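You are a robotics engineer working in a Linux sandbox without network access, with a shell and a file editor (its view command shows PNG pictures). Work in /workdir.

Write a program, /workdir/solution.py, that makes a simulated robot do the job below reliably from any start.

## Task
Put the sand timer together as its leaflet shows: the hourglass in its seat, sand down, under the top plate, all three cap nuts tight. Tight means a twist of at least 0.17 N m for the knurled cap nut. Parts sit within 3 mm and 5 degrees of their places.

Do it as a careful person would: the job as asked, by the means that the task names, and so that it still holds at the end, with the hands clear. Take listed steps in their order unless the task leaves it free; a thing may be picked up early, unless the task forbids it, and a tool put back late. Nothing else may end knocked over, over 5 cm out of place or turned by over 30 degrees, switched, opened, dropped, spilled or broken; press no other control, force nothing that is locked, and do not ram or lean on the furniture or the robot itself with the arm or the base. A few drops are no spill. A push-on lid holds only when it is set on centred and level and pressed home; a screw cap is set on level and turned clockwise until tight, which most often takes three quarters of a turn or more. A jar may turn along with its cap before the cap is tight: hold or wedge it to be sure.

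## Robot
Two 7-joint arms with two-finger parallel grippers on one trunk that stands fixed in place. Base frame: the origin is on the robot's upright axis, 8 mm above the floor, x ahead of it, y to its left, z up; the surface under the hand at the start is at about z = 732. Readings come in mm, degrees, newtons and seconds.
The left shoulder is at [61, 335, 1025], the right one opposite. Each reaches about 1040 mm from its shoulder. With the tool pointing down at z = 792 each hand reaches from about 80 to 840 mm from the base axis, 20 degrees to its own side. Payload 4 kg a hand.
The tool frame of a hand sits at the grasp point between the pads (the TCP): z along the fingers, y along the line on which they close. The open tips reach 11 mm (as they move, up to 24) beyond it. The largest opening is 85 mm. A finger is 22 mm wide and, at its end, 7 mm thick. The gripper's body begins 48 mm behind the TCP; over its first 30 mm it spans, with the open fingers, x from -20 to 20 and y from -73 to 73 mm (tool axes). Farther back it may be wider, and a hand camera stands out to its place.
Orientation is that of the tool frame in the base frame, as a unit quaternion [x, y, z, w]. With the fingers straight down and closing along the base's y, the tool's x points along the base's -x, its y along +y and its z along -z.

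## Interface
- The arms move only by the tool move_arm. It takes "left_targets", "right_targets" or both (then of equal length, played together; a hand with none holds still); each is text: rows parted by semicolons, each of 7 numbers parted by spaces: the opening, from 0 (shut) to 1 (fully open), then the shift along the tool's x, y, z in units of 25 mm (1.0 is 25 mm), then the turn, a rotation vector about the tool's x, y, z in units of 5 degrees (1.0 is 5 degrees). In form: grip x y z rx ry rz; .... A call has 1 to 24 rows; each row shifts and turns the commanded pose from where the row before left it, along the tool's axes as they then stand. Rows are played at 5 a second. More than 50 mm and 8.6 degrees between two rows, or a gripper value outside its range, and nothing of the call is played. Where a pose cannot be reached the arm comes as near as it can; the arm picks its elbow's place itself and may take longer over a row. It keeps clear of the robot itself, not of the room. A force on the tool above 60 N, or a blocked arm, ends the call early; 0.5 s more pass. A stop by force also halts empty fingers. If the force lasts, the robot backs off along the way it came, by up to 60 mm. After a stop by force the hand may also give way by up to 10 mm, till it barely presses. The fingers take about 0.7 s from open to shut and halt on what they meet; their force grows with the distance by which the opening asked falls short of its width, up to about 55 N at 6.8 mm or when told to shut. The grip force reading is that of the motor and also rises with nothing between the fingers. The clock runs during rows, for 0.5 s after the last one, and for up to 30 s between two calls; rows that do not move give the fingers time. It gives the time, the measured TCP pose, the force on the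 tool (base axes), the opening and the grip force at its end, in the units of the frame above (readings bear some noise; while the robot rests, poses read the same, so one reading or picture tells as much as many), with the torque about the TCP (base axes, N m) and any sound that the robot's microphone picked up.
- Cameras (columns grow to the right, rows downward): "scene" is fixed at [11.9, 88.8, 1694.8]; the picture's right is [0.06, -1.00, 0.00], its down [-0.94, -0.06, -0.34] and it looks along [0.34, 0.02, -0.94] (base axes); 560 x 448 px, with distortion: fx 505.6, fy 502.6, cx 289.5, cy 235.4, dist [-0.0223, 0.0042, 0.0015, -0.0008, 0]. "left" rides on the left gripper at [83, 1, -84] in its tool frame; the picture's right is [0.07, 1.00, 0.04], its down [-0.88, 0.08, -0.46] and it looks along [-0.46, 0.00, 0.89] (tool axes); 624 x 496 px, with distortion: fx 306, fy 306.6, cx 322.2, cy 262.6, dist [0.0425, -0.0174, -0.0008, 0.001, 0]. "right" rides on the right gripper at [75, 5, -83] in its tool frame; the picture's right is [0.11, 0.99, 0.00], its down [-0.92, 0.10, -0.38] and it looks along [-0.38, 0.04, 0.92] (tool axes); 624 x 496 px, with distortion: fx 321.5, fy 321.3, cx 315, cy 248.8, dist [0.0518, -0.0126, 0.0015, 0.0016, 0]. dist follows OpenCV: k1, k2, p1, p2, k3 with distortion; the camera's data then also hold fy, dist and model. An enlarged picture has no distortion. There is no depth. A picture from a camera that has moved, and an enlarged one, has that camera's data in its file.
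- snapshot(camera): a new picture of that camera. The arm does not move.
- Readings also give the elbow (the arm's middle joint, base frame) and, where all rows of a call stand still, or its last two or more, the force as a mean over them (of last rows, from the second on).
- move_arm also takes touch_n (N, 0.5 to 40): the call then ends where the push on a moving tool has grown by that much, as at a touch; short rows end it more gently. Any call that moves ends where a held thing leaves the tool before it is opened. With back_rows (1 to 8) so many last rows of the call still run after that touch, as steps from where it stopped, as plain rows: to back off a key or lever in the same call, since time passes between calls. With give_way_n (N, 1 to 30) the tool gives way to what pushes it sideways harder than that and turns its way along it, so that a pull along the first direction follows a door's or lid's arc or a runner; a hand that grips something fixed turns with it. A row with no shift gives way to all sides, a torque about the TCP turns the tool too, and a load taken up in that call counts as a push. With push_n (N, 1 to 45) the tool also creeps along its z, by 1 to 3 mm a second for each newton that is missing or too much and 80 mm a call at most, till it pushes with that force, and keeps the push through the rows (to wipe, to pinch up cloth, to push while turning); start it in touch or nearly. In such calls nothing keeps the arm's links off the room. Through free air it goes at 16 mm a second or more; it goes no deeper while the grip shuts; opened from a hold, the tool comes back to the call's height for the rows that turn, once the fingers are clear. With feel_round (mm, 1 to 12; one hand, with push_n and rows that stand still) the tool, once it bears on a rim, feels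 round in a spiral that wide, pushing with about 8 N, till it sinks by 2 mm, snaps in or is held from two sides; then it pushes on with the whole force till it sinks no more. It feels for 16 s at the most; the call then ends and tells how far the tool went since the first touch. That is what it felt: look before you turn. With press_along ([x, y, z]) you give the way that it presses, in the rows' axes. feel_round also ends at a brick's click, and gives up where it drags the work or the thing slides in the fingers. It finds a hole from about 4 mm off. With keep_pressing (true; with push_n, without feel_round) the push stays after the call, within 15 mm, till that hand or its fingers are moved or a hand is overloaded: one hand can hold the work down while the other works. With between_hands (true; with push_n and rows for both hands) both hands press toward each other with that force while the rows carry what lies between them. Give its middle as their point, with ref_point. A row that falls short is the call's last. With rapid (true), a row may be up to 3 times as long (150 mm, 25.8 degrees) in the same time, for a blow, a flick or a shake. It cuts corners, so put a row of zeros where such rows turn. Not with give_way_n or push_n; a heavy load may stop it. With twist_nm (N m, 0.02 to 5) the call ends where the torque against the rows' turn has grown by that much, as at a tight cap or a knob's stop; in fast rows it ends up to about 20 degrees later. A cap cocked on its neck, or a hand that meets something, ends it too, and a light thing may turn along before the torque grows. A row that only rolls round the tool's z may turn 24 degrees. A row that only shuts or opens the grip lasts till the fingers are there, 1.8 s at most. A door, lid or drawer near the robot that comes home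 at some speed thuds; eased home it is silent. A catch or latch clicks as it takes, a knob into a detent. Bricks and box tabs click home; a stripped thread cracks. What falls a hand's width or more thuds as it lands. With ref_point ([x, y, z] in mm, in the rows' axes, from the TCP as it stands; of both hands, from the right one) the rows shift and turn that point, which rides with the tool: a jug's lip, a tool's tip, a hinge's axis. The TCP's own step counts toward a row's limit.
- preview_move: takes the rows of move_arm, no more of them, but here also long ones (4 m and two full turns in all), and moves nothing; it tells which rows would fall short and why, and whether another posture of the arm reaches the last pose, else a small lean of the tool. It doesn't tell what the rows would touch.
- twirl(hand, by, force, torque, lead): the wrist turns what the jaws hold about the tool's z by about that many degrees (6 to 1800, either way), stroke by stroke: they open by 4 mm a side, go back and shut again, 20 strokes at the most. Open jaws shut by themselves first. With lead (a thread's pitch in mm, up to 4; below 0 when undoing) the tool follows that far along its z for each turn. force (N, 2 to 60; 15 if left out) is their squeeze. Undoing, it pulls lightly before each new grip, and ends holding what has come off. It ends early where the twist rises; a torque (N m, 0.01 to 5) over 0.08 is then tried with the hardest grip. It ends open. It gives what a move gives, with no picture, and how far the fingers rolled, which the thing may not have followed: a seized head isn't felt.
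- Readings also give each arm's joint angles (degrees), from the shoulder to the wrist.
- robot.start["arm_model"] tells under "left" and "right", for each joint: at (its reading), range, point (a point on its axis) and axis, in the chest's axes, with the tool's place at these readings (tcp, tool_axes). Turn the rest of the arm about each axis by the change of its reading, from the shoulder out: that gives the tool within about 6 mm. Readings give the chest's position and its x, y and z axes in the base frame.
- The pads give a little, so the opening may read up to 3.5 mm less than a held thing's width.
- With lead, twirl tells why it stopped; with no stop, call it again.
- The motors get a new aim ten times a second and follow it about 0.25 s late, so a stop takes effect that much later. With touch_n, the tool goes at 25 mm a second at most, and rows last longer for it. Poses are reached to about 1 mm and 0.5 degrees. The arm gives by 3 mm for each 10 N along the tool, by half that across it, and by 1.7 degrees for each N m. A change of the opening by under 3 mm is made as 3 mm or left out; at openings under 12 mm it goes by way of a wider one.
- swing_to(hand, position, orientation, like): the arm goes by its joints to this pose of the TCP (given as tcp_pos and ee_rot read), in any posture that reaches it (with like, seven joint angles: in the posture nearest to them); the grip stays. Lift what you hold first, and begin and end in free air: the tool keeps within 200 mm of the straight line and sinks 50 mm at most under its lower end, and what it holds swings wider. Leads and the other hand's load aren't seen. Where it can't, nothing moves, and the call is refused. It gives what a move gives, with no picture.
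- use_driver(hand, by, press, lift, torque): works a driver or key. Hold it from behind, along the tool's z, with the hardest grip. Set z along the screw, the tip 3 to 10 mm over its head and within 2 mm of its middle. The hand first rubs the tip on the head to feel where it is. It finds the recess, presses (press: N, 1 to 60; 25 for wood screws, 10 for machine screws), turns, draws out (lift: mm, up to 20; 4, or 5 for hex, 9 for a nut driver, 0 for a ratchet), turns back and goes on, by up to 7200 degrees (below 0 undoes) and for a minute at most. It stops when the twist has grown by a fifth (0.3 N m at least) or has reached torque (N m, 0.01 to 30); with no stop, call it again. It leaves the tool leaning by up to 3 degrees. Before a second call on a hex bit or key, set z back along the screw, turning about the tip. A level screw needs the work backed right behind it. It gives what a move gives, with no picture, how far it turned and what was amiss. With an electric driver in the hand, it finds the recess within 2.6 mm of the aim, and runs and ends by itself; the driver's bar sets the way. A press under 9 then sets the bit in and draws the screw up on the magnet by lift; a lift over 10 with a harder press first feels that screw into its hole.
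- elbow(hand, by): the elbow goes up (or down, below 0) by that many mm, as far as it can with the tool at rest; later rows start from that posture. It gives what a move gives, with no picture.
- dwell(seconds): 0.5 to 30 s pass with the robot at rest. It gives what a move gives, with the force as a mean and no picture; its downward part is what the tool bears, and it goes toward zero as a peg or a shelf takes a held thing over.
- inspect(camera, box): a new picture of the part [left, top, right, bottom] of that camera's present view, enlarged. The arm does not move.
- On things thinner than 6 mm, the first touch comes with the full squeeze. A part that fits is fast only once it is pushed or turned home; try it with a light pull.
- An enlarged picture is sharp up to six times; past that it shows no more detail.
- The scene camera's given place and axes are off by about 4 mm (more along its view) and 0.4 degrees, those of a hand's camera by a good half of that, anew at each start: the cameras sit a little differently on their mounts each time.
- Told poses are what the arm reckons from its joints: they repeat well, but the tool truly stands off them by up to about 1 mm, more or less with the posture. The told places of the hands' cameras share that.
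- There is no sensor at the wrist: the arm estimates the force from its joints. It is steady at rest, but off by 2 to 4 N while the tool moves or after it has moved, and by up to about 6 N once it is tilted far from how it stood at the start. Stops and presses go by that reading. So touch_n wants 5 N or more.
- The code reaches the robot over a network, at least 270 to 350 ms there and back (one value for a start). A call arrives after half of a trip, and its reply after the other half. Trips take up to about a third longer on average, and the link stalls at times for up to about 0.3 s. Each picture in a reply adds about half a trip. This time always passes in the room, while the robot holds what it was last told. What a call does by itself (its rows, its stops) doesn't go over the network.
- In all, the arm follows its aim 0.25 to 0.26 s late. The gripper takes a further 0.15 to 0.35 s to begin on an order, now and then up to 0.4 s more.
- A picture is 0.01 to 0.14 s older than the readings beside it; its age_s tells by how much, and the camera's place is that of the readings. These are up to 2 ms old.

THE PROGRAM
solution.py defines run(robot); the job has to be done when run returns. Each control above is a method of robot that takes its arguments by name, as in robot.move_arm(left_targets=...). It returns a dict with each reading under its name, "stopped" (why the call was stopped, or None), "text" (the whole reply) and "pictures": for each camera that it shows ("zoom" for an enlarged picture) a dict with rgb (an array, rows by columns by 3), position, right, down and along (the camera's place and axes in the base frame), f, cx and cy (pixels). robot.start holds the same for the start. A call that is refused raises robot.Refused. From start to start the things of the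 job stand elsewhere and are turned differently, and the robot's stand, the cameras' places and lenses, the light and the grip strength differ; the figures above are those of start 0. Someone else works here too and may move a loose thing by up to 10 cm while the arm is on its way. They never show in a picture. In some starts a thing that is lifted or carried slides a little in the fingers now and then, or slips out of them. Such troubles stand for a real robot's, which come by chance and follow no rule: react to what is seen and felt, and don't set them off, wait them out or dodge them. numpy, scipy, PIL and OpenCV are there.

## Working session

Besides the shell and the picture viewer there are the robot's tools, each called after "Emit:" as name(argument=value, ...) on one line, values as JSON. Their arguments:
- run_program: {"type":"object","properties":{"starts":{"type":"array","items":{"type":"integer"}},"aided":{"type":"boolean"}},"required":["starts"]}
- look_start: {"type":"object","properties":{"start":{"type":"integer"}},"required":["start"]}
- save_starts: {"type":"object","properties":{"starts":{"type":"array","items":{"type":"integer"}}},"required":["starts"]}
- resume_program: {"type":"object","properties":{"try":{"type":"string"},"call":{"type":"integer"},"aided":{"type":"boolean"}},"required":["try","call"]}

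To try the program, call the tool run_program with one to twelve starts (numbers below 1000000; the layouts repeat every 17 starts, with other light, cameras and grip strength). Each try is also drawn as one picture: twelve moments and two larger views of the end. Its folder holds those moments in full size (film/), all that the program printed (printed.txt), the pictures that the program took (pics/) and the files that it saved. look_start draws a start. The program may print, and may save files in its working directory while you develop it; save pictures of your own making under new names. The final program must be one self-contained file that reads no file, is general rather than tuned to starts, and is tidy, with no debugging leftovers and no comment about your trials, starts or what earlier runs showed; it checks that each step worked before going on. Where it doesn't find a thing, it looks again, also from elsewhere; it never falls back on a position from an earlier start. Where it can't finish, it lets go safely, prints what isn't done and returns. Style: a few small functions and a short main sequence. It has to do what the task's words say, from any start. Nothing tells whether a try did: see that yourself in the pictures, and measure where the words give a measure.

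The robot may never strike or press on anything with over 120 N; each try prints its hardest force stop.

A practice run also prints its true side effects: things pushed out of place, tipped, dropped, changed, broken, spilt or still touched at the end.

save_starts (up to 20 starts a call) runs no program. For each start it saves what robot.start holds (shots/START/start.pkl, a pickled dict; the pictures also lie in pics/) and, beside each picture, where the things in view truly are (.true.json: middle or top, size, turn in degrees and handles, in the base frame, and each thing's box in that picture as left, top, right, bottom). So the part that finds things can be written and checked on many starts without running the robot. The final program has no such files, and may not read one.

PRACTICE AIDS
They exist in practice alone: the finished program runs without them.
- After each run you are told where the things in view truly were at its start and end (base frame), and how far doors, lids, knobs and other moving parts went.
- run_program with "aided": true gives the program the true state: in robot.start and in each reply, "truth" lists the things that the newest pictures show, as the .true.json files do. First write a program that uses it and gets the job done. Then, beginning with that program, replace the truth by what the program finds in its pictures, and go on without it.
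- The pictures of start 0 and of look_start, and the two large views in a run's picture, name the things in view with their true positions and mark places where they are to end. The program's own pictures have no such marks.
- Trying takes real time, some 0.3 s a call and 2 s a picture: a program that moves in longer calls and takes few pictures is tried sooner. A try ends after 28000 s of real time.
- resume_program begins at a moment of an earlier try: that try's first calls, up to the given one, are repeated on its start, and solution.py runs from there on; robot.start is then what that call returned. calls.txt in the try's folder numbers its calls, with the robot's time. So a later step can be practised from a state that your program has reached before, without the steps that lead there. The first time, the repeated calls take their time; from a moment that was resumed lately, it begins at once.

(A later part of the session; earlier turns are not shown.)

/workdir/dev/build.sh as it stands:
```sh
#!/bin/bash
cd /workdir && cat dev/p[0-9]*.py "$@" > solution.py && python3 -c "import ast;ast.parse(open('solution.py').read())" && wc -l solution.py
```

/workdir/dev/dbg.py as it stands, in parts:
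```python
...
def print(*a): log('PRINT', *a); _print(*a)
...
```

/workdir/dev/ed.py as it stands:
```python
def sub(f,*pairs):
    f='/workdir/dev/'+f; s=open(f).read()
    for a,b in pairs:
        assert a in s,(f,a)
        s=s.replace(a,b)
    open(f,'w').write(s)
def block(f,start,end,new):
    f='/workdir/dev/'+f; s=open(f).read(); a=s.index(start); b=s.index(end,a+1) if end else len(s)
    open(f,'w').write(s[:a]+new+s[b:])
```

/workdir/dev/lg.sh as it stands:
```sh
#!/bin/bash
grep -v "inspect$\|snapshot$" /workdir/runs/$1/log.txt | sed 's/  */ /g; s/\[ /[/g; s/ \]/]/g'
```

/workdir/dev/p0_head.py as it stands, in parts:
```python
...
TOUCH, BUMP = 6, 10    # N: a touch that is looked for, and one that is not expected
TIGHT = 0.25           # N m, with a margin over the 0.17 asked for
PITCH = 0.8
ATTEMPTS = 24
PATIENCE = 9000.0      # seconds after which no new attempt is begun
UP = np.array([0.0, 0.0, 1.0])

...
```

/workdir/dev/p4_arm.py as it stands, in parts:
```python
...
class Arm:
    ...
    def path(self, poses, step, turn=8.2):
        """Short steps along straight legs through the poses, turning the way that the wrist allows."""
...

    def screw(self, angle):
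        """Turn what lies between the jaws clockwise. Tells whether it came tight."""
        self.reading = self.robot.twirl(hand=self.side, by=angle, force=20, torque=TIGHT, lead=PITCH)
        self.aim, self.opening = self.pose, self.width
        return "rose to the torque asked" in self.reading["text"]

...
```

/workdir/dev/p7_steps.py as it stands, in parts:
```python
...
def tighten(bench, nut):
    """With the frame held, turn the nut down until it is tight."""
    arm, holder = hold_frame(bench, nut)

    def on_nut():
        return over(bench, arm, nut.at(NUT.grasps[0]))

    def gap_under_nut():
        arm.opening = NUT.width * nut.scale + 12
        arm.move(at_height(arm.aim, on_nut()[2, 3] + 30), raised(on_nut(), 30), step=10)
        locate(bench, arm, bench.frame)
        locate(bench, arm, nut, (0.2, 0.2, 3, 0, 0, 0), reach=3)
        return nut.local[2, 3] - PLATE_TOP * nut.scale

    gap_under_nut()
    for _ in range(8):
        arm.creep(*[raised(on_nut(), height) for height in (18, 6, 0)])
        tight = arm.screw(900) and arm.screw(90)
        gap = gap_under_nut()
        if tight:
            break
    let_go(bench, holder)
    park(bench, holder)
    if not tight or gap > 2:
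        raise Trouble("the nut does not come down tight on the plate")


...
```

Emit:
run_program(starts=[60], aided=true)

```text
start 60: the program ran to its end; ended at 1104 s after 595 calls; force stops 0; side effects: none; picture: runs/031_start60/film.png
truly, at the start (base frame, mm): sand timer frame middle [530.0, -42.0, 826.0], turned 66.0 degrees; hourglass middle [392.0, -64.0, 811.0], turned -117.0 degrees; three-armed top plate middle [487.0, 122.0, 750.0], turned -42.0 degrees; knurled cap nut middle [308.0, 70.0, 752.0], turned 132.0 degrees; knurled cap nut middle [330.0, -211.0, 752.0], turned -93.0 degrees; knurled cap nut middle [397.0, -172.0, 752.0], turned 167.0 degrees; demo reel box middle [352.0, 207.0, 751.0], turned 5.0 degrees; business card box middle [466.0, 295.0, 752.0], turned -16.0 degrees; yellow video plug middle [481.0, -411.0, 750.0], turned -108.0 degrees; leaflet middle [728.0, -69.0, 877.0], turned -83.0 degrees; yellow video lead middle [375.0, -465.0, 747.0]
truly, at the end (base frame, mm): sand timer frame middle [534.0, -35.0, 826.0], turned 74.0 degrees; hourglass middle [534.0, -35.0, 824.0], turned -110.0 degrees; three-armed top plate middle [541.0, -30.0, 893.0], turned -46.0 degrees; knurled cap nut middle [495.0, -23.0, 914.0], turned 144.0 degrees; knurled cap nut middle [544.0, -75.0, 914.0], turned -93.0 degrees; knurled cap nut middle [564.0, -7.0, 914.0], turned 62.0 degrees; yellow video lead middle [375.0, -465.0, 747.0]; red mailer front wall middle [332.0, 521.0, 745.0], turned to 0.0 degrees (shut 90.0, open 0.0); red mailer middle [406.0, 573.0, 745.0], turned -54.0 degrees; white sound lead middle [377.0, -606.0, 746.0]; red mailer right front ear middle [405.0, 421.0, 745.0], turned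 to -0.0 degrees (shut 90.0, open 0.0); yellow video plug middle [496.0, -561.0, 750.0], turned -120.0 degrees; white sound plug middle [447.0, -627.0, 750.0], turned -149.0 degrees; red mailer right outer wall middle [483.0, 465.0, 745.0], turned to -0.0 degrees (shut 90.0, open 0.0); yellow video plug middle [481.0, -411.0, 750.0], turned -108.0 degrees; red mailer back wall middle [480.0, 626.0, 745.0], turned to -0.0 degrees (shut 90.0, open 0.0)
truly, parts that move: red mailer right front ear turns from 90 (shut) to 0 (open) degrees: -0 at the start, -0 to -0 on the way, -0 at the end; red mailer right inner wall turns from 90 (shut) to 0 (open) degrees: 0 at the start, 0 to 0 on the way, 0 at the end; red mailer right wall top turns from 90 (shut) to 0 (open) degrees: 0 at the start, 0 to 0 on the way, 0 at the end; red mailer right outer wall turns from 90 (shut) to 0 (open) degrees: -0 at the start, -0 to -0 on the way, -0 at the end; red mailer front wall turns from 90 (shut) to 0 (open) degrees: 0 at the start, 0 to 0 on the way, 0 at the end; red mailer back wall turns from 90 (shut) to 0 (open) degrees: -0 at the start, -0 to -0 on the way, -0 at the end; red mailer right back ear turns from 90 (shut) to 0 (open) degrees: 0 at the start, 0 to 0 on the way, 0 at the end; red mailer lid turns from 90 (shut) to 0 (open) degrees: -0 at the start, -0 to -0 on the way, -0 at the end
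Trouble: the cap nut does not go into its place.
Trouble: the cap nut does not go into its place.
Trouble: the cap nut does not go into its place.
The sand timer is assembled.
```

```bash
cd /workdir; dev/lg.sh 029_start52 | grep "screw" | sed 's/.* t\([0-9]*\) .* ez [0-9.]*/\1/' | cut -c1-170; for r in runs/020* runs/029*; do echo -n "$(grep -m1 'pick>jaws' $r/log.txt | sed 's/.* w [0-9.]* \([0-9.]*\) .*/\1/'):$(grep -c 'screw' $r/log.txt) "; done
```

```text
476 fingers rolled: 900.0 strokes: 6
551 fingers rolled: 900.0 strokes: 6
593 fingers rolled: 275.0 strokes: 4 stopped: the twist at the wrist rose to the torque asked for
604 fingers rolled: 2.0 strokes: 2 stopped: the twist at the wrist rose to the torque asked for
770 fingers rolled: 860.0 strokes: 6
843 fingers rolled: 880.0 strokes: 6
894 fingers rolled: 353.0 strokes: 5 stopped: the twist at the wrist rose to the torque asked for
906 fingers rolled: 2.0 strokes: 2 stopped: the twist at the wrist rose to the torque asked for
1135 fingers rolled: 900.0 strokes: 6
1210 fingers rolled: 900.0 strokes: 6
1251 fingers rolled: 288.0 strokes: 4 stopped: the twist at the wrist rose to the torque asked for
1261 fingers rolled: 90.0 strokes: 2
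1285 fingers rolled: 2.0 strokes: 2 stopped: the twist at the wrist rose to the torque asked for
1297 fingers rolled: 1.0 strokes: 2 stopped: the twist at the wrist rose to the torque asked for
67.5:9 64.3:9 46.5:0 93.2:9 46.4:9 91.9:9 83.3:9 85.9:0 46.6:9 86.7:3 87.4:9 62.8:9 90.6:12 37.0:12 30.2:14 80.4:12 78.7:12 46.6:12 96.5:12 65.9:12 45.3:4 70.0:12 87.9:12 70.3:12 
```

```bash
cd /workdir/dev; cat > /tmp/e.py <<'EOF'
import sys; sys.path.insert(0,'/workdir/dev')
from ed import *
sub('p0_head.py',
("TIGHT = 0.25           # N m, with a margin over the 0.17 asked for\n",""),
("UP = np.array","TWISTS = (0.25,) * 5 + (0.22, 0.2, 0.19)   # N m, round by round: less where the pads slip, but over the 0.17 asked for\nUP = np.array"))
sub('p4_arm.py',("def screw(self, angle):","def screw(self, angle, torque):"),("torque=TIGHT","torque=torque"))
sub('p7_steps.py',("""    for _ in range(8):
""","""    for torque in TWISTS:
"""),("arm.screw(900) and arm.screw(90)","arm.screw(900, torque) and arm.screw(90, torque)"))
EOF
python3 /tmp/e.py; sed -i 's/TWISTS/TORQUES/' p0_head.py p7_steps.py; cd ..; dev/build.sh dev/dbg.py; awk 'length>120' dev/p[0-9]*.py; grep -n TIGHT dev/p[0-9]*.py
```

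```text
1262 solution.py
```

Emit:
run_program(starts=[54,59,61,63,67,65,68,69,74,77,81,83])

```text
start 54: the simulator could not run this start; take another

start 59: the simulator could not run this start; take another

start 61: the simulator could not run this start; take another

start 63: the simulator could not run this start; take another

start 67: the simulator could not run this start; take another

start 65: the simulator could not run this start; take another

start 68: the simulator could not run this start; take another

start 69: the simulator could not run this start; take another

start 74: the simulator could not run this start; take another

start 77: the simulator could not run this start; take another

start 81: the simulator could not run this start; take another

start 83: the simulator could not run this start; take another
```

```bash
cd /workdir; df -h . /tmp | cat; free -m; du -sh runs shots; ls runs | tail -4; ps aux --sort=-%mem | head -4 | cut -c1-150; python3 -c "import solution; print('import ok')"
```

```text
Filesystem      Size  Used Avail Use% Mounted on
/dev/vda        252G  4.9G   77G   6% /
/dev/vda        252G  4.9G   77G   6% /
               total        used        free      shared  buff/cache   available
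Mem:            3984         364        3490          13         363        3620
Swap:              0           0           0
3.3G	runs
199M	shots
032_start69
032_start74
032_start77
032_start83
USER       PID %CPU %MEM    VSZ   RSS TTY      STAT START   TIME COMMAND
root         1  0.3  0.3  66164 13528 ?        S<Ll 12:07   2:21 /process_api --firecracker-init --addr 0.0.0.0:2024 --max-ws-buffer-size 32768 --bloc
agent     8641  0.0  0.1   7112  4224 ?        R    22:32   0:00 ps aux --sort=-%mem
import ok
```

```bash
cd /workdir; ls -d runs/032* | wc -l; ls -la runs/032_start54 runs/032_start83 2>&1 | head -20
```

```text
11
runs/032_start54:
total 80
drwxr-xr-x  4 agent agent  4096 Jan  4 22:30 .
drwxr-xr-x 94 agent agent  4096 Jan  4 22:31 ..
drwxr-xr-x  2 agent agent  4096 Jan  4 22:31 .link
-rw-r--r--  1 agent agent  3057 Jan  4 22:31 log.txt
drwxr-xr-x  2 agent agent  4096 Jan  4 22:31 pics
-rw-r--r--  1 agent agent     0 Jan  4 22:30 printed.txt
-rw-r--r--  1 agent agent 58515 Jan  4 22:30 solution.py

runs/032_start83:
total 76
drwxr-xr-x  4 agent agent  4096 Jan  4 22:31 .
drwxr-xr-x 94 agent agent  4096 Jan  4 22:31 ..
drwxr-xr-x  2 agent agent  4096 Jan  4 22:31 .link
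drwxr-xr-x  2 agent agent  4096 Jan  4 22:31 pics
-rw-r--r--  1 agent agent     0 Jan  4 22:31 printed.txt
-rw-r--r--  1 agent agent 58515 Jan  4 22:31 solution.py
```

Emit:
run_program(starts=[71])

```text
start 71: the program ran to its end; ended at 1209 s after 342 calls; force stops 0; side effects: none; picture: runs/033_start71/film.png
truly, at the start (base frame, mm): sand timer frame middle [474.0, -15.0, 819.0], turned 21.0 degrees; hourglass middle [448.0, -194.0, 805.0], turned 98.0 degrees; three-armed top plate middle [491.0, 138.0, 746.0], turned 75.0 degrees; knurled cap nut middle [330.0, 22.0, 748.0], turned 158.0 degrees; knurled cap nut middle [362.0, -51.0, 748.0], turned -88.0 degrees; knurled cap nut middle [345.0, -150.0, 748.0], turned -140.0 degrees; yellow video plug middle [434.0, -321.0, 746.0], turned -82.0 degrees; business card box middle [493.0, 408.0, 748.0], turned 17.0 degrees; demo reel box middle [335.0, 404.0, 747.0], turned 26.0 degrees; leaflet middle [734.0, -47.0, 872.0], turned -92.0 degrees; yellow video plug middle [486.0, -390.0, 746.0], turned -66.0 degrees; yellow video lead middle [349.0, -393.0, 744.0]; red mailer right inner wall middle [506.0, 527.0, 741.0], turned to 0.0 degrees (shut 90.0, open 0.0); white sound plug middle [474.0, -451.0, 745.0], turned -102.0 degrees; red mailer right wall top middle [493.0, 559.0, 741.0], turned to 0.0 degrees (shut 90.0, open 0.0)
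truly, at the end (base frame, mm): sand timer frame middle [471.0, -16.0, 819.0], turned 16.0 degrees; hourglass middle [471.0, -16.0, 817.0], turned 84.0 degrees; three-armed top plate middle [469.0, -9.0, 885.0], turned 16.0 degrees; knurled cap nut middle [460.0, 22.0, 899.0], turned -62.0 degrees; knurled cap nut middle [509.0, -26.0, 899.0], turned 9.0 degrees; knurled cap nut middle [443.0, -45.0, 899.0], turned 35.0 degrees; white sound lead middle [367.0, -496.0, 742.0]; red mailer right front ear middle [393.0, 565.0, 741.0], turned to -0.0 degrees (shut 90.0, open 0.0); white sound plug middle [474.0, -451.0, 745.0], turned -102.0 degrees; demo reel box middle [335.0, 404.0, 747.0], turned 26.0 degrees; red mailer right wall top middle [493.0, 559.0, 741.0], turned to 0.0 degrees (shut 90.0, open 0.0); white sound plug middle [496.0, -577.0, 745.0], turned -113.0 degrees; red mailer right outer wall middle [479.0, 591.0, 741.0], turned to -0.0 degrees (shut 90.0, open 0.0); yellow video lead middle [349.0, -393.0, 744.0]; red mailer right inner wall middle [506.0, 527.0, 741.0], turned to 0.0 degrees (shut 90.0, open 0.0); business card box middle [493.0, 408.0, 748.0], turned 17.0 degrees
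truly, parts that move: red mailer right inner wall turns from 90 (shut) to 0 (open) degrees: 0 at the start, 0 to 0 on the way, 0 at the end; red mailer right wall top turns from 90 (shut) to 0 (open) degrees: 0 at the start, 0 to 0 on the way, 0 at the end; red mailer right front ear turns from 90 (shut) to 0 (open) degrees: -0 at the start, -0 to -0 on the way, -0 at the end; red mailer right outer wall turns from 90 (shut) to 0 (open) degrees: -0 at the start, -0 to -0 on the way, -0 at the end; red mailer front wall turns from 90 (shut) to 0 (open) degrees: 0 at the start, 0 to 0 on the way, 0 at the end
The sand timer is assembled.
```

Emit:
run_program(starts=[76,78,80,84,82,85,86,91,94,98,100])

```text
start 76: the program ran to its end; ended at 1243 s after 382 calls; force stops 0; side effects: none; picture: runs/034_start76/film.png
truly, at the start (base frame, mm): sand timer frame middle [471.0, -160.0, 827.0], turned -7.0 degrees; hourglass middle [319.0, 13.0, 812.0], turned 9.0 degrees; three-armed top plate middle [410.0, 197.0, 752.0], turned 117.0 degrees; knurled cap nut middle [489.0, 32.0, 754.0], turned 64.0 degrees; knurled cap nut middle [389.0, -11.0, 754.0], turned 121.0 degrees; knurled cap nut middle [432.0, 22.0, 754.0], turned -85.0 degrees; leaflet middle [704.0, 18.0, 878.0], turned -88.0 degrees; business card box middle [493.0, 397.0, 753.0], turned 35.0 degrees; yellow video lead middle [404.0, -257.0, 748.0]; yellow video plug middle [451.0, -348.0, 751.0], turned -134.0 degrees; yellow video plug middle [516.0, -329.0, 751.0], turned -110.0 degrees; demo reel box middle [338.0, 420.0, 753.0], turned 17.0 degrees
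truly, at the end (base frame, mm): sand timer frame middle [467.0, -156.0, 827.0], turned -5.0 degrees; hourglass middle [467.0, -156.0, 825.0], turned -22.0 degrees; three-armed top plate middle [460.0, -160.0, 894.0], turned 115.0 degrees; knurled cap nut middle [501.0, -180.0, 909.0], turned 46.0 degrees; knurled cap nut middle [430.0, -173.0, 909.0], turned 79.0 degrees; knurled cap nut middle [471.0, -116.0, 909.0], turned -128.0 degrees; white sound lead middle [337.0, -520.0, 750.0]; white sound plug middle [431.0, -516.0, 751.0], turned -89.0 degrees; red mailer front wall middle [348.0, 580.0, 747.0], turned to 0.0 degrees (shut 90.0, open 0.0); red mailer right front ear middle [452.0, 513.0, 747.0], turned to -0.0 degrees (shut 90.0, open 0.0); white sound plug middle [462.0, -472.0, 751.0], turned -60.0 degrees; demo reel box middle [338.0, 420.0, 753.0], turned 17.0 degrees; business card box middle [493.0, 397.0, 753.0], turned 35.0 degrees; yellow video plug middle [451.0, -348.0, 751.0], turned -134.0 degrees; red mailer right inner wall middle [568.0, 544.0, 747.0], turned to 0.0 degrees (shut 90.0, open 0.0); yellow video plug middle [516.0, -329.0, 751.0], turned -110.0 degrees
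truly, parts that move: red mailer right front ear turns from 90 (shut) to 0 (open) degrees: -0 at the start, -0 to -0 on the way, -0 at the end; red mailer front wall turns from 90 (shut) to 0 (open) degrees: 0 at the start, 0 to 0 on the way, 0 at the end; red mailer right inner wall turns from 90 (shut) to 0 (open) degrees: 0 at the start, 0 to 0 on the way, 0 at the end; red mailer right outer wall turns from 90 (shut) to 0 (open) degrees: -0 at the start, -0 to -0 on the way, -0 at the end; red mailer right wall top turns from 90 (shut) to 0 (open) degrees: 0 at the start, 0 to 0 on the way, 0 at the end; red mailer right back ear turns from 90 (shut) to 0 (open) degrees: 0 at the start, 0 to 0 on the way, 0 at the end
Trouble: the top plate is not where it was expected.
The sand timer is assembled.

start 78: the program ran to its end; ended at 1194 s after 356 calls; force stops 0; side effects: none; picture: runs/034_start78/film.png
truly, at the start (base frame, mm): sand timer frame middle [510.0, 90.0, 820.0], turned -90.0 degrees; hourglass middle [441.0, -32.0, 805.0], turned 76.0 degrees; three-armed top plate middle [337.0, -121.0, 747.0], turned 91.0 degrees; knurled cap nut middle [458.0, 282.0, 749.0], turned 7.0 degrees; knurled cap nut middle [372.0, 135.0, 749.0], turned -32.0 degrees; knurled cap nut middle [541.0, -79.0, 749.0], turned -95.0 degrees; business card box middle [533.0, 380.0, 748.0], turned -63.0 degrees; demo reel box middle [401.0, 405.0, 748.0], turned -153.0 degrees; red mailer right lid wing middle [497.0, 515.0, 742.0], turned to 0.0 degrees (shut 90.0, open 0.0); yellow video plug middle [442.0, -364.0, 746.0], turned -95.0 degrees; red mailer right back ear middle [429.0, 577.0, 742.0], turned to 0.0 degrees (shut 90.0, open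 0.0); red mailer tuck flap middle [638.0, 525.0, 742.0], turned to -0.0 degrees (shut 90.0, open 0.0); leaflet middle [733.0, -35.0, 873.0], turned -95.0 degrees; yellow video lead middle [349.0, -405.0, 743.0]; yellow video plug middle [489.0, -418.0, 746.0], turned -85.0 degrees; red mailer lid middle [582.0, 590.0, 742.0], turned to -0.0 degrees (shut 90.0, open 0.0)
truly, at the end (base frame, mm): sand timer frame middle [521.0, 73.0, 820.0], turned -113.0 degrees; hourglass middle [521.0, 73.0, 818.0], turned 82.0 degrees; three-armed top plate middle [520.0, 81.0, 884.0], turned 7.0 degrees; knurled cap nut middle [516.0, 112.0, 899.0], turned -68.0 degrees; knurled cap nut middle [489.0, 49.0, 899.0], turned -78.0 degrees; knurled cap nut middle [557.0, 58.0, 899.0], turned 141.0 degrees; white sound plug middle [405.0, -572.0, 746.0], turned -107.0 degrees; white sound plug middle [423.0, -468.0, 746.0], turned -72.0 degrees; white sound lead middle [296.0, -513.0, 743.0]; demo reel box middle [401.0, 405.0, 748.0], turned -153.0 degrees; red mailer right inner wall middle [310.0, 593.0, 742.0], turned to 0.0 degrees (shut 90.0, open 0.0); red mailer right lid wing middle [497.0, 515.0, 742.0], turned to 0.0 degrees (shut 90.0, open 0.0); yellow video lead middle [349.0, -405.0, 743.0]; yellow video plug middle [489.0, -418.0, 746.0], turned -85.0 degrees; yellow video plug middle [442.0, -364.0, 746.0], turned -95.0 degrees; business card box middle [533.0, 380.0, 748.0], turned -63.0 degrees
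truly, parts that move: red mailer right lid wing turns from 90 (shut) to 0 (open) degrees: 0 at the start, 0 to 0 on the way, 0 at the end; red mailer right back ear turns from 90 (shut) to 0 (open) degrees: 0 at the start, 0 to 0 on the way, 0 at the end; red mailer tuck flap turns from 90 (shut) to 0 (open) degrees: -0 at the start, -0 to -0 on the way, -0 at the end; red mailer lid turns from 90 (shut) to 0 (open) degrees: -0 at the start, -0 to -0 on the way, -0 at the end; red mailer right inner wall turns from 90 (shut) to 0 (open) degrees: 0 at the start, 0 to 0 on the way, 0 at the end; red mailer right wall top turns from 90 (shut) to 0 (open) degrees: 0 at the start, 0 to 0 on the way, 0 at the end; red mailer right outer wall turns from 90 (shut) to 0 (open) degrees: -0 at the start, -0 to -0 on the way, -0 at the end; red mailer back wall turns from 90 (shut) to 0 (open) degrees: -0 at the start, -0 to -0 on the way, -0 at the end
The sand timer is assembled.

start 80: the program ran to its end; ended at 1239 s after 384 calls; force stops 0; side effects: none; picture: runs/034_start80/film.png
truly, at the start (base frame, mm): sand timer frame middle [510.0, -86.0, 829.0], turned -106.0 degrees; hourglass middle [531.0, 55.0, 814.0], turned -166.0 degrees; three-armed top plate middle [370.0, 170.0, 752.0], turned -52.0 degrees; knurled cap nut middle [333.0, -160.0, 754.0], turned 116.0 degrees; knurled cap nut middle [395.0, 42.0, 754.0], turned -117.0 degrees; knurled cap nut middle [440.0, -169.0, 754.0], turned 66.0 degrees; business card box middle [467.0, 289.0, 753.0], turned -31.0 degrees; yellow video plug middle [552.0, -389.0, 751.0], turned -80.0 degrees; demo reel box middle [334.0, 288.0, 753.0], turned -4.0 degrees; red mailer right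 lid wing middle [451.0, 387.0, 747.0], turned to 0.0 degrees (shut 90.0, open 0.0); yellow video lead middle [424.0, -439.0, 748.0]; leaflet middle [753.0, -30.0, 878.0], turned -86.0 degrees; red mailer right back ear middle [366.0, 421.0, 747.0], turned to 0.0 degrees (shut 90.0, open 0.0); red mailer tuck flap middle [580.0, 446.0, 747.0], turned to -0.0 degrees (shut 90.0, open 0.0); red mailer lid middle [505.0, 486.0, 747.0], turned to -0.0 degrees (shut 90.0, open 0.0); white sound plug middle [464.0, -521.0, 750.0], turned -46.0 degrees
truly, at the end (base frame, mm): sand timer frame middle [509.0, -85.0, 829.0], turned -108.0 degrees; hourglass middle [508.0, -84.0, 827.0], turned 124.0 degrees; three-armed top plate middle [517.0, -88.0, 898.0], turned -108.0 degrees; knurled cap nut middle [549.0, -98.0, 913.0], turned -151.0 degrees; knurled cap nut middle [478.0, -113.0, 913.0], turned -144.0 degrees; red mailer back wall middle [426.0, 529.0, 747.0], turned to -0.0 degrees (shut 90.0, open 0.0); red mailer middle [346.0, 572.0, 747.0], turned -118.0 degrees; white sound plug middle [464.0, -521.0, 750.0], turned -46.0 degrees; yellow video lead middle [424.0, -439.0, 748.0]; red mailer right back ear middle [366.0, 421.0, 747.0], turned to 0.0 degrees (shut 90.0, open 0.0); white sound lead middle [404.0, -625.0, 748.0]; red mailer right outer wall middle [282.0, 455.0, 747.0], turned to -0.0 degrees (shut 90.0, open 0.0); red mailer lid middle [505.0, 486.0, 747.0], turned to -0.0 degrees (shut 90.0, open 0.0); yellow video plug middle [526.0, -522.0, 751.0], turned -118.0 degrees; red mailer right wall top middle [266.0, 424.0, 747.0], turned to 0.0 degrees (shut 90.0, open 0.0); white sound plug middle [527.0, -575.0, 750.0], turned -39.0 degrees
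truly, parts that move: red mailer right lid wing turns from 90 (shut) to 0 (open) degrees: 0 at the start, 0 to 0 on the way, 0 at the end; red mailer right back ear turns from 90 (shut) to 0 (open) degrees: 0 at the start, 0 to 0 on the way, 0 at the end; red mailer tuck flap turns from 90 (shut) to 0 (open) degrees: -0 at the start, -0 to -0 on the way, -0 at the end; red mailer lid turns from 90 (shut) to 0 (open) degrees: -0 at the start, -0 to -0 on the way, -0 at the end; red mailer right outer wall turns from 90 (shut) to 0 (open) degrees: -0 at the start, -0 to -0 on the way, -0 at the end; red mailer right inner wall turns from 90 (shut) to 0 (open) degrees: 0 at the start, 0 to 0 on the way, 0 at the end; red mailer right wall top turns from 90 (shut) to 0 (open) degrees: 0 at the start, 0 to 0 on the way, 0 at the end; red mailer back wall turns from 90 (shut) to 0 (open) degrees: -0 at the start, -0 to -0 on the way, -0 at the end
Trouble: the top plate is not where it was expected.
The sand timer is assembled.

start 84: the program ran to its end; ended at 1300 s after 363 calls; force stops 0; side effects: none; picture: runs/034_start84/film.png
truly, at the start (base frame, mm): sand timer frame middle [375.0, -53.0, 809.0], turned -40.0 degrees; hourglass middle [365.0, -187.0, 795.0], turned 32.0 degrees; three-armed top plate middle [423.0, 138.0, 739.0], turned 96.0 degrees; knurled cap nut middle [511.0, 15.0, 741.0], turned -14.0 degrees; knurled cap nut middle [507.0, -57.0, 741.0], turned -20.0 degrees; knurled cap nut middle [559.0, -137.0, 741.0], turned -64.0 degrees; business card box middle [595.0, 312.0, 741.0], turned -38.0 degrees; demo reel box middle [376.0, 328.0, 741.0], turned 2.0 degrees; red mailer right inner wall middle [527.0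, 403.0, 734.0], turned to 0.0 degrees (shut 90.0, open 0.0); red mailer right wall top middle [513.0, 435.0, 734.0], turned to 0.0 degrees (shut 90.0, open 0.0); red mailer right front ear middle [413.0, 440.0, 734.0], turned to -0.0 degrees (shut 90.0, open 0.0); red mailer right outer wall middle [499.0, 468.0, 734.0], turned to -0.0 degrees (shut 90.0, open 0.0); yellow video plug middle [475.0, -415.0, 738.0], turned -87.0 degrees; leaflet middle [746.0, 32.0, 865.0], turned -104.0 degrees; yellow video plug middle [410.0, -440.0, 738.0], turned -41.0 degrees; yellow video lead middle [335.0, -431.0, 735.0]
truly, at the end (base frame, mm): sand timer frame middle [372.0, -51.0, 809.0], turned -46.0 degrees; hourglass middle [372.0, -51.0, 807.0], turned 3.0 degrees; three-armed top plate middle [364.0, -49.0, 871.0], turned 74.0 degrees; knurled cap nut middle [335.0, -40.0, 885.0], turned 20.0 degrees; knurled cap nut middle [399.0, -24.0, 885.0], turned -60.0 degrees; knurled cap nut middle [381.0, -87.0, 885.0], turned -152.0 degrees; red mailer front wall middle [362.0, 552.0, 734.0], turned to 0.0 degrees (shut 90.0, open 0.0); white sound lead middle [346.0, -558.0, 735.0]; yellow video plug middle [410.0, -440.0, 738.0], turned -41.0 degrees; white sound plug middle [462.0, -553.0, 738.0], turned -73.0 degrees; red mailer right front ear middle [413.0, 440.0, 734.0], turned to -0.0 degrees (shut 90.0, open 0.0); white sound plug middle [460.0, -592.0, 738.0], turned -94.0 degrees; yellow video lead middle [335.0, -431.0, 735.0]; red mailer middle [445.0, 589.0, 734.0], turned -66.0 degrees; red mailer right outer wall middle [499.0, 468.0, 734.0], turned to -0.0 degrees (shut 90.0, open 0.0); yellow video plug middle [475.0, -415.0, 738.0], turned -87.0 degrees
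truly, parts that move: red mailer right inner wall turns from 90 (shut) to 0 (open) degrees: 0 at the start, 0 to 0 on the way, 0 at the end; red mailer right wall top turns from 90 (shut) to 0 (open) degrees: 0 at the start, 0 to 0 on the way, 0 at the end; red mailer right front ear turns from 90 (shut) to 0 (open) degrees: -0 at the start, -0 to -0 on the way, -0 at the end; red mailer right outer wall turns from 90 (shut) to 0 (open) degrees: -0 at the start, -0 to -0 on the way, -0 at the end; red mailer front wall turns from 90 (shut) to 0 (open) degrees: 0 at the start, 0 to 0 on the way, 0 at the end; red mailer back wall turns from 90 (shut) to 0 (open) degrees: -0 at the start, -0 to -0 on the way, -0 at the end; red mailer right back ear turns from 90 (shut) to 0 (open) degrees: 0 at the start, 0 to 0 on the way, 0 at the end; red mailer right lid wing turns from 90 (shut) to 0 (open) degrees: 0 at the start, 0 to 0 on the way, 0 at the end
The sand timer is assembled.

start 82: the program ran to its end; ended at 1327 s after 372 calls; force stops 0; side effects: none; picture: runs/034_start82/film.png
truly, at the start (base frame, mm): sand timer frame middle [527.0, -25.0, 836.0], turned 5.0 degrees; hourglass middle [394.0, 16.0, 820.0], turned 1.0 degrees; three-armed top plate middle [567.0, 118.0, 755.0], turned 8.0 degrees; knurled cap nut middle [401.0, 134.0, 757.0], turned 155.0 degrees; knurled cap nut middle [406.0, 233.0, 757.0], turned -17.0 degrees; knurled cap nut middle [571.0, -242.0, 757.0], turned -68.0 degrees; business card box middle [529.0, 303.0, 775.0], turned -59.0 degrees; red mailer right lid wing middle [562.0, 451.0, 750.0], turned to 0.0 degrees (shut 90.0, open 0.0); demo reel box middle [408.0, 308.0, 756.0], turned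 3.0 degrees; red mailer right back ear middle [477.0, 484.0, 750.0], turned to 0.0 degrees (shut 90.0, open 0.0); red mailer right inner wall middle [360.0, 457.0, 750.0], turned to 0.0 degrees (shut 90.0, open 0.0); red mailer right wall top middle [377.0, 487.0, 750.0], turned to 0.0 degrees (shut 90.0, open 0.0); red mailer right outer wall middle [393.0, 519.0, 750.0], turned to -0.0 degrees (shut 90.0, open 0.0); red mailer lid middle [615.0, 551.0, 750.0], turned to -0.0 degrees (shut 90.0, open 0.0); red mailer tuck flap middle [691.0, 510.0, 750.0], turned to -0.0 degrees (shut 90.0, open 0.0); red mailer back wall middle [536.0, 593.0, 750.0], turned to -0.0 degrees (shut 90.0, open 0.0)
truly, at the end (base frame, mm): sand timer frame middle [528.0, -26.0, 836.0], turned 7.0 degrees; hourglass middle [528.0, -26.0, 834.0], turned 17.0 degrees; three-armed top plate middle [528.0, -18.0, 909.0], turned 7.0 degrees; knurled cap nut middle [523.0, 17.0, 925.0], turned 66.0 degrees; knurled cap nut middle [493.0, -53.0, 925.0], turned -88.0 degrees; knurled cap nut middle [569.0, -43.0, 925.0], turned -91.0 degrees; white sound lead middle [379.0, -490.0, 751.0]; red mailer right outer wall middle [393.0, 519.0, 750.0], turned to -0.0 degrees (shut 90.0, open 0.0); red mailer right wall top middle [377.0, 487.0, 750.0], turned to 0.0 degrees (shut 90.0, open 0.0); yellow video plug middle [462.0, -513.0, 754.0], turned -157.0 degrees; red mailer right inner wall middle [360.0, 457.0, 750.0], turned to 0.0 degrees (shut 90.0, open 0.0); white sound plug middle [452.0, -575.0, 753.0], turned -137.0 degrees; red mailer right back ear middle [477.0, 484.0, 750.0], turned to 0.0 degrees (shut 90.0, open 0.0); white sound plug middle [521.0, -502.0, 753.0], turned -102.0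 degrees; yellow video lead middle [408.0, -381.0, 751.0]; red mailer back wall middle [536.0, 593.0, 750.0], turned to -0.0 degrees (shut 90.0, open 0.0)
truly, parts that move: red mailer right lid wing turns from 90 (shut) to 0 (open) degrees: 0 at the start, 0 to 0 on the way, 0 at the end; red mailer right back ear turns from 90 (shut) to 0 (open) degrees: 0 at the start, 0 to 0 on the way, 0 at the end; red mailer right inner wall turns from 90 (shut) to 0 (open) degrees: 0 at the start, 0 to 0 on the way, 0 at the end; red mailer right wall top turns from 90 (shut) to 0 (open) degrees: 0 at the start, 0 to 0 on the way, 0 at the end; red mailer right outer wall turns from 90 (shut) to 0 (open) degrees: -0 at the start, -0 to -0 on the way, -0 at the end; red mailer lid turns from 90 (shut) to 0 (open) degrees: -0 at the start, -0 to -0 on the way, -0 at the end; red mailer tuck flap turns from 90 (shut) to 0 (open) degrees: -0 at the start, -0 to -0 on the way, -0 at the end; red mailer back wall turns from 90 (shut) to 0 (open) degrees: -0 at the start, -0 to -0 on the way, -0 at the end
The sand timer is assembled.

start 85: the program ran to its end; ended at 1348 s after 470 calls; force stops 0; side effects: none; picture: runs/034_start85/film.png
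truly, at the start (base frame, mm): sand timer frame middle [385.0, 70.0, 817.0], turned -161.0 degrees; hourglass middle [403.0, -112.0, 801.0], turned 152.0 degrees; three-armed top plate middle [328.0, 326.0, 738.0], turned -3.0 degrees; knurled cap nut middle [447.0, 162.0, 740.0], turned 44.0 degrees; knurled cap nut middle [265.0, 10.0, 740.0], turned -154.0 degrees; knurled cap nut middle [327.0, 186.0, 740.0], turned 13.0 degrees; business card box middle [461.0, 472.0, 739.0], turned -24.0 degrees; demo reel box middle [316.0, 452.0, 756.0], turned 6.0 degrees; yellow video plug middle [505.0, -235.0, 737.0], turned -101.0 degrees; red mailer right lid wing middle [498.0, 604.0, 733.0], turned to 0.0 degrees (shut 90.0, open 0.0); red mailer right back ear middle [408.0, 619.0, 733.0], turned to 0.0 degrees (shut 90.0, open 0.0); red mailer right inner wall middle [300.0, 567.0, 733.0], turned to 0.0 degrees (shut 90.0, open 0.0); red mailer right wall top middle [309.0, 600.0, 733.0], turned to 0.0 degrees (shut 90.0, open 0.0); yellow video lead middle [382.0, -269.0, 734.0]; yellow video plug middle [493.0, -333.0, 737.0], turned -94.0 degrees; leaflet middle [725.0, 161.0, 864.0], turned -90.0 degrees
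truly, at the end (base frame, mm): sand timer frame middle [385.0, 69.0, 817.0], turned -167.0 degrees; hourglass middle [385.0, 69.0, 815.0], turned -125.0 degrees; three-armed top plate middle [392.0, 75.0, 887.0], turned -47.0 degrees; knurled cap nut middle [395.0, 28.0, 902.0], turned -77.0 degrees; knurled cap nut middle [344.0, 81.0, 902.0], turned 141.0 degrees; knurled cap nut middle [416.0, 98.0, 902.0], turned 139.0 degrees; demo reel box middle [316.0, 452.0, 756.0], turned 6.0 degrees; business card box middle [461.0, 472.0, 739.0], turned -24.0 degrees; red mailer right inner wall middle [300.0, 567.0, 733.0], turned to 0.0 degrees (shut 90.0, open 0.0); white sound lead middle [403.0, -419.0, 734.0]; red mailer right back ear middle [408.0, 619.0, 733.0], turned to 0.0 degrees (shut 90.0, open 0.0); red mailer right wall top middle [309.0, 600.0, 733.0], turned to 0.0 degrees (shut 90.0, open 0.0); white sound plug middle [510.0, -507.0, 737.0], turned -129.0 degrees; red mailer right outer wall middle [319.0, 634.0, 733.0], turned to -0.0 degrees (shut 90.0, open 0.0); red mailer right lid wing middle [498.0, 604.0, 733.0], turned to 0.0 degrees (shut 90.0, open 0.0); red mailer right front ear middle [235.0, 668.0, 733.0], turned to -0.0 degrees (shut 90.0, open 0.0)
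truly, parts that move: red mailer right lid wing turns from 90 (shut) to 0 (open) degrees: 0 at the start, 0 to 0 on the way, 0 at the end; red mailer right back ear turns from 90 (shut) to 0 (open) degrees: 0 at the start, 0 to 0 on the way, 0 at the end; red mailer right inner wall turns from 90 (shut) to 0 (open) degrees: 0 at the start, 0 to 0 on the way, 0 at the end; red mailer right wall top turns from 90 (shut) to 0 (open) degrees: 0 at the start, 0 to 0 on the way, 0 at the end; red mailer right outer wall turns from 90 (shut) to 0 (open) degrees: -0 at the start, -0 to -0 on the way, -0 at the end; red mailer lid turns from 90 (shut) to 0 (open) degrees: -0 at the start, -0 to -0 on the way, -0 at the end; red mailer right front ear turns from 90 (shut) to 0 (open) degrees: -0 at the start, -0 to -0 on the way, -0 at the end; red mailer back wall turns from 90 (shut) to 0 (open) degrees: -0 at the start, -0 to -0 on the way, -0 at the end
Trouble: the left arm did not arrive: stopped in row 4 (left hand): the held thing left the tool; the commanded pose is now the measured one.
Trouble: the left arm did not arrive: stopped in row 7 (left hand): the held thing left the tool; the commanded pose is now the measured one.
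The sand timer is assembled.

start 86: the program ran to its end; ended at 1317 s after 426 calls; force stops 0; side effects: none; picture: runs/034_start86/film.png
truly, at the start (base frame, mm): sand timer frame middle [485.0, -51.0, 808.0], turned -90.0 degrees; hourglass middle [628.0, -76.0, 794.0], turned 174.0 degrees; three-armed top plate middle [393.0, 46.0, 737.0], turned 122.0 degrees; knurled cap nut middle [618.0, 87.0, 739.0], turned 113.0 degrees; knurled cap nut middle [356.0, -38.0, 739.0], turned -122.0 degrees; knurled cap nut middle [397.0, -203.0, 739.0], turned 157.0 degrees; business card box middle [485.0, 342.0, 739.0], turned 37.0 degrees; demo reel box middle [338.0, 330.0, 740.0], turned 43.0 degrees; yellow video plug middle [614.0, -435.0, 737.0], turned -74.0 degrees; yellow video lead middle [491.0, -482.0, 734.0]; yellow video plug middle [596.0, -471.0, 737.0], turned -73.0 degrees; white sound plug middle [585.0, -507.0, 737.0], turned -50.0 degrees; red mailer right inner wall middle [451.0, 448.0, 733.0], turned to 0.0 degrees (shut 90.0, open 0.0)
truly, at the end (base frame, mm): sand timer frame middle [481.0, -53.0, 808.0], turned -100.0 degrees; hourglass middle [481.0, -54.0, 806.0], turned 172.0 degrees; three-armed top plate middle [477.0, -59.0, 871.0], turned 140.0 degrees; knurled cap nut middle [519.0, -60.0, 885.0], turned 172.0 degrees; knurled cap nut middle [468.0, -17.0, 885.0], turned -120.0 degrees; knurled cap nut middle [456.0, -83.0, 885.0], turned -138.0 degrees; red mailer right front ear middle [342.0, 496.0, 733.0], turned to -0.0 degrees (shut 90.0, open 0.0); red mailer right outer wall middle [430.0, 515.0, 733.0], turned to -0.0 degrees (shut 90.0, open 0.0); red mailer right wall top middle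 [441.0, 481.0, 733.0], turned to 0.0 degrees (shut 90.0, open 0.0); red mailer right inner wall middle [451.0, 448.0, 733.0], turned to 0.0 degrees (shut 90.0, open 0.0); yellow video lead middle [491.0, -482.0, 734.0]; red mailer front wall middle [303.0, 614.0, 733.0], turned to 0.0 degrees (shut 90.0, open 0.0); red mailer middle [390.0, 641.0, 733.0], turned -72.0 degrees; red mailer right back ear middle [513.0, 551.0, 733.0], turned to 0.0 degrees (shut 90.0, open 0.0); white sound lead middle [510.0, -606.0, 734.0]; demo reel box middle [338.0, 330.0, 740.0], turned 43.0 degrees
truly, parts that move: red mailer right inner wall turns from 90 (shut) to 0 (open) degrees: 0 at the start, 0 to 0 on the way, 0 at the end; red mailer right wall top turns from 90 (shut) to 0 (open) degrees: 0 at the start, 0 to 0 on the way, 0 at the end; red mailer right front ear turns from 90 (shut) to 0 (open) degrees: -0 at the start, -0 to -0 on the way, -0 at the end; red mailer right outer wall turns from 90 (shut) to 0 (open) degrees: -0 at the start, -0 to -0 on the way, -0 at the end; red mailer right back ear turns from 90 (shut) to 0 (open) degrees: 0 at the start, 0 to 0 on the way, 0 at the end; red mailer front wall turns from 90 (shut) to 0 (open) degrees: 0 at the start, 0 to 0 on the way, 0 at the end; red mailer back wall turns from 90 (shut) to 0 (open) degrees: -0 at the start, -0 to -0 on the way, -0 at the end
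Trouble: the hourglass is not where it was expected.
The sand timer is assembled.

start 91: the program ran to its end; ended at 2413 s after 895 calls; force stops 0; side effects: none; picture: runs/034_start91/film.png
truly, at the start (base frame, mm): 
truly, at the end (base frame, mm): sand timer frame middle [582.0, -185.0, 833.0], turned 92.0 degrees; hourglass middle [582.0, -186.0, 831.0], turned 149.0 degrees; three-armed top plate middle [573.0, -185.0, 904.0], turned 92.0 degrees; knurled cap nut middle [602.0, -147.0, 920.0], turned 162.0 degrees; knurled cap nut middle [605.0, -222.0, 920.0], turned 16.0 degrees; knurled cap nut middle [539.0, -187.0, 920.0], turned 69.0 degrees; red mailer right inner wall middle [405.0, 529.0, 749.0], turned to 0.0 degrees (shut 90.0, open 0.0); red mailer right wall top middle [433.0, 551.0, 749.0], turned to 0.0 degrees (shut 90.0, open 0.0); red mailer right outer wall middle [460.0, 573.0, 749.0], turned to -0.0 degrees (shut 90.0, open 0.0); white sound lead middle [479.0, -547.0, 750.0]; demo reel box middle [423.0, 369.0, 755.0], turned 6.0 degrees; red mailer right back ear middle [523.0, 508.0, 749.0], turned to 0.0 degrees (shut 90.0, open 0.0); white sound plug middle [576.0, -488.0, 753.0], turned -90.0 degrees; yellow video lead middle [456.0, -335.0, 750.0]; red mailer right lid wing middle [588.0, 443.0, 749.0], turned to 0.0 degrees (shut 90.0, open 0.0); yellow video plug middle [569.0, -384.0, 753.0], turned -107.0 degrees
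truly, parts that move: red mailer right inner wall turns from 90 (shut) to 0 (open) degrees: 0 at the start, 0 to 0 on the way, 0 at the end; red mailer right wall top turns from 90 (shut) to 0 (open) degrees: 0 at the start, 0 to 0 on the way, 0 at the end; red mailer right outer wall turns from 90 (shut) to 0 (open) degrees: -0 at the start, -0 to -0 on the way, -0 at the end; red mailer right back ear turns from 90 (shut) to 0 (open) degrees: 0 at the start, 0 to 0 on the way, 0 at the end; red mailer right lid wing turns from 90 (shut) to 0 (open) degrees: 0 at the start, 0 to 0 on the way, 0 at the end; red mailer right front ear turns from 90 (shut) to 0 (open) degrees: -0 at the start, -0 to -0 on the way, -0 at the end; red mailer front wall turns from 90 (shut) to 0 (open) degrees: 0 at the start, 0 to 0 on the way, 0 at the end; red mailer back wall turns from 90 (shut) to 0 (open) degrees: -0 at the start, -0 to -0 on the way, -0 at the end
Trouble: the left arm did not arrive: stopped in row 7 (left hand): the held thing left the tool; the commanded pose is now the measured one.
Trouble: the right arm did not arrive: stopped in row 5 (right hand): the held thing left the tool; the commanded pose is now the measured one.
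Trouble: the right arm did not arrive: stopped in row 6 (right hand): the held thing left the tool; the commanded pose is now the measured one.
Trouble: the right arm did not arrive: stopped in row 22 (right hand): the held thing left the tool; the commanded pose is now the measured one.
Trouble: the left arm did not arrive: stopped in row 5 (left hand): the held thing left the tool; the commanded pose is now the measured one.
Trouble: the cap nut was not found.
Trouble: the cap nut was not found.
Trouble: the cap nut was not found.
Trouble: the frame is not where it was expected.
The sand timer is assembled.

start 94: the program ran to its end; ended at 1369 s after 381 calls; force stops 0; side effects: none; picture: runs/034_start94/film.png
truly, at the start (base frame, mm): sand timer frame middle [530.0, -42.0, 826.0], turned 66.0 degrees; hourglass middle [392.0, -64.0, 811.0], turned -117.0 degrees; three-armed top plate middle [487.0, 122.0, 750.0], turned -42.0 degrees; knurled cap nut middle [308.0, 70.0, 752.0], turned 132.0 degrees; knurled cap nut middle [330.0, -211.0, 752.0], turned -93.0 degrees; knurled cap nut middle [397.0, -172.0, 752.0], turned 167.0 degrees; demo reel box middle [352.0, 207.0, 751.0], turned 5.0 degrees; leaflet middle [728.0, -69.0, 877.0], turned -83.0 degrees; yellow video plug middle [474.0, -408.0, 750.0], turned -109.0 degrees; business card box middle [466.0, 295.0, 752.0], turned -16.0 degrees; yellow video lead middle [373.0, -467.0, 747.0]; red mailer right front ear middle [405.0, 421.0, 745.0], turned to -0.0 degrees (shut 90.0, open 0.0); red mailer right inner wall middle [524.0, 408.0, 745.0], turned to 0.0 degrees (shut 90.0, open 0.0); red mailer right wall top middle [504.0, 436.0, 745.0], turned to 0.0 degrees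 (shut 90.0, open 0.0); red mailer right outer wall middle [483.0, 465.0, 745.0], turned to -0.0 degrees (shut 90.0, open 0.0)
truly, at the end (base frame, mm): sand timer frame middle [528.0, -42.0, 826.0], turned 54.0 degrees; hourglass middle [528.0, -43.0, 824.0], turned -87.0 degrees; three-armed top plate middle [536.0, -39.0, 893.0], turned -66.0 degrees; knurled cap nut middle [495.0, -18.0, 908.0], turned -12.0 degrees; knurled cap nut middle [565.0, -26.0, 908.0], turned -133.0 degrees; knurled cap nut middle [523.0, -83.0, 908.0], turned -39.0 degrees; yellow video lead middle [373.0, -467.0, 747.0]; red mailer front wall middle [332.0, 521.0, 745.0], turned to 0.0 degrees (shut 90.0, open 0.0); red mailer middle [406.0, 573.0, 745.0], turned -54.0 degrees; white sound lead middle [377.0, -606.0, 746.0]; red mailer right front ear middle [405.0, 421.0, 745.0], turned to -0.0 degrees (shut 90.0, open 0.0); white sound plug middle [447.0, -627.0, 750.0], turned -149.0 degrees; yellow video plug middle [497.0, -563.0, 750.0], turned -119.0 degrees; red mailer right outer wall middle [483.0, 465.0, 745.0], turned to -0.0 degrees (shut 90.0, open 0.0); yellow video plug middle [474.0, -408.0, 750.0], turned -109.0 degrees; red mailer right wall top middle [504.0, 436.0, 745.0], turned to 0.0 degrees (shut 90.0, open 0.0)
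truly, parts that move: red mailer right front ear turns from 90 (shut) to 0 (open) degrees: -0 at the start, -0 to -0 on the way, -0 at the end; red mailer right inner wall turns from 90 (shut) to 0 (open) degrees: 0 at the start, 0 to 0 on the way, 0 at the end; red mailer right wall top turns from 90 (shut) to 0 (open) degrees: 0 at the start, 0 to 0 on the way, 0 at the end; red mailer right outer wall turns from 90 (shut) to 0 (open) degrees: -0 at the start, -0 to -0 on the way, -0 at the end; red mailer front wall turns from 90 (shut) to 0 (open) degrees: 0 at the start, 0 to 0 on the way, 0 at the end; red mailer right back ear turns from 90 (shut) to 0 (open) degrees: 0 at the start, 0 to 0 on the way, 0 at the end; red mailer back wall turns from 90 (shut) to 0 (open) degrees: -0 at the start, -0 to -0 on the way, -0 at the end; red mailer left front ear turns from 90 (shut) to 0 (open) degrees: -0 at the start, -0 to -0 on the way, -0 at the end
Trouble: the cap nut is not where it was expected.
The sand timer is assembled.

start 98: the program ran to its end; ended at 1927 s after 694 calls; force stops 0; side effects: none; picture: runs/034_start98/film.png
truly, at the start (base frame, mm): sand timer frame middle [366.0, -62.0, 824.0], turned -69.0 degrees; hourglass middle [486.0, 228.0, 809.0], turned -142.0 degrees; three-armed top plate middle [553.0, 114.0, 748.0], turned 19.0 degrees; knurled cap nut middle [413.0, 285.0, 750.0], turned -174.0 degrees; knurled cap nut middle [380.0, 225.0, 750.0], turned -123.0 degrees; knurled cap nut middle [373.0, 23.0, 750.0], turned -83.0 degrees; yellow video plug middle [530.0, -235.0, 748.0], turned -70.0 degrees; business card box middle [476.0, 462.0, 750.0], turned 19.0 degrees; yellow video lead middle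 [428.0, -318.0, 744.0]; yellow video plug middle [558.0, -377.0, 748.0], turned -103.0 degrees; leaflet middle [736.0, 38.0, 874.0], turned -85.0 degrees; demo reel box middle [317.0, 434.0, 750.0], turned -33.0 degrees; red mailer right inner wall middle [387.0, 525.0, 743.0], turned to 0.0 degrees (shut 90.0, open 0.0); red mailer right wall top middle [390.0, 559.0, 743.0], turned to 0.0 degrees (shut 90.0, open 0.0); red mailer right back ear middle [482.0, 598.0, 743.0], turned to 0.0 degrees (shut 90.0, open 0.0); red mailer right lid wing middle [574.0, 603.0, 743.0], turned to 0.0 degrees (shut 90.0, open 0.0)
truly, at the end (base frame, mm): sand timer frame middle [366.0, -62.0, 824.0], turned -72.0 degrees; hourglass middle [366.0, -62.0, 822.0], turned 114.0 degrees; three-armed top plate middle [360.0, -56.0, 892.0], turned 48.0 degrees; knurled cap nut middle [405.0, -49.0, 907.0], turned -138.0 degrees; knurled cap nut middle [335.0, -35.0, 907.0], turned -116.0 degrees; knurled cap nut middle [358.0, -102.0, 907.0], turned -141.0 degrees; red mailer right inner wall middle [387.0, 525.0, 743.0], turned to 0.0 degrees (shut 90.0, open 0.0); white sound lead middle [398.0, -472.0, 744.0]; red mailer right wall top middle [390.0, 559.0, 743.0], turned to 0.0 degrees (shut 90.0, open 0.0); red mailer right outer wall middle [392.0, 595.0, 743.0], turned to -0.0 degrees (shut 90.0, open 0.0); demo reel box middle [317.0, 434.0, 750.0], turned -33.0 degrees; business card box middle [476.0, 462.0, 750.0], turned 19.0 degrees; red mailer right front ear middle [303.0, 609.0, 743.0], turned to -0.0 degrees (shut 90.0, open 0.0); white sound plug middle [517.0, -537.0, 747.0], turned -101.0 degrees; red mailer right back ear middle [482.0, 598.0, 743.0], turned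 to 0.0 degrees (shut 90.0, open 0.0); white sound plug middle [513.0, -450.0, 747.0], turned -120.0 degrees
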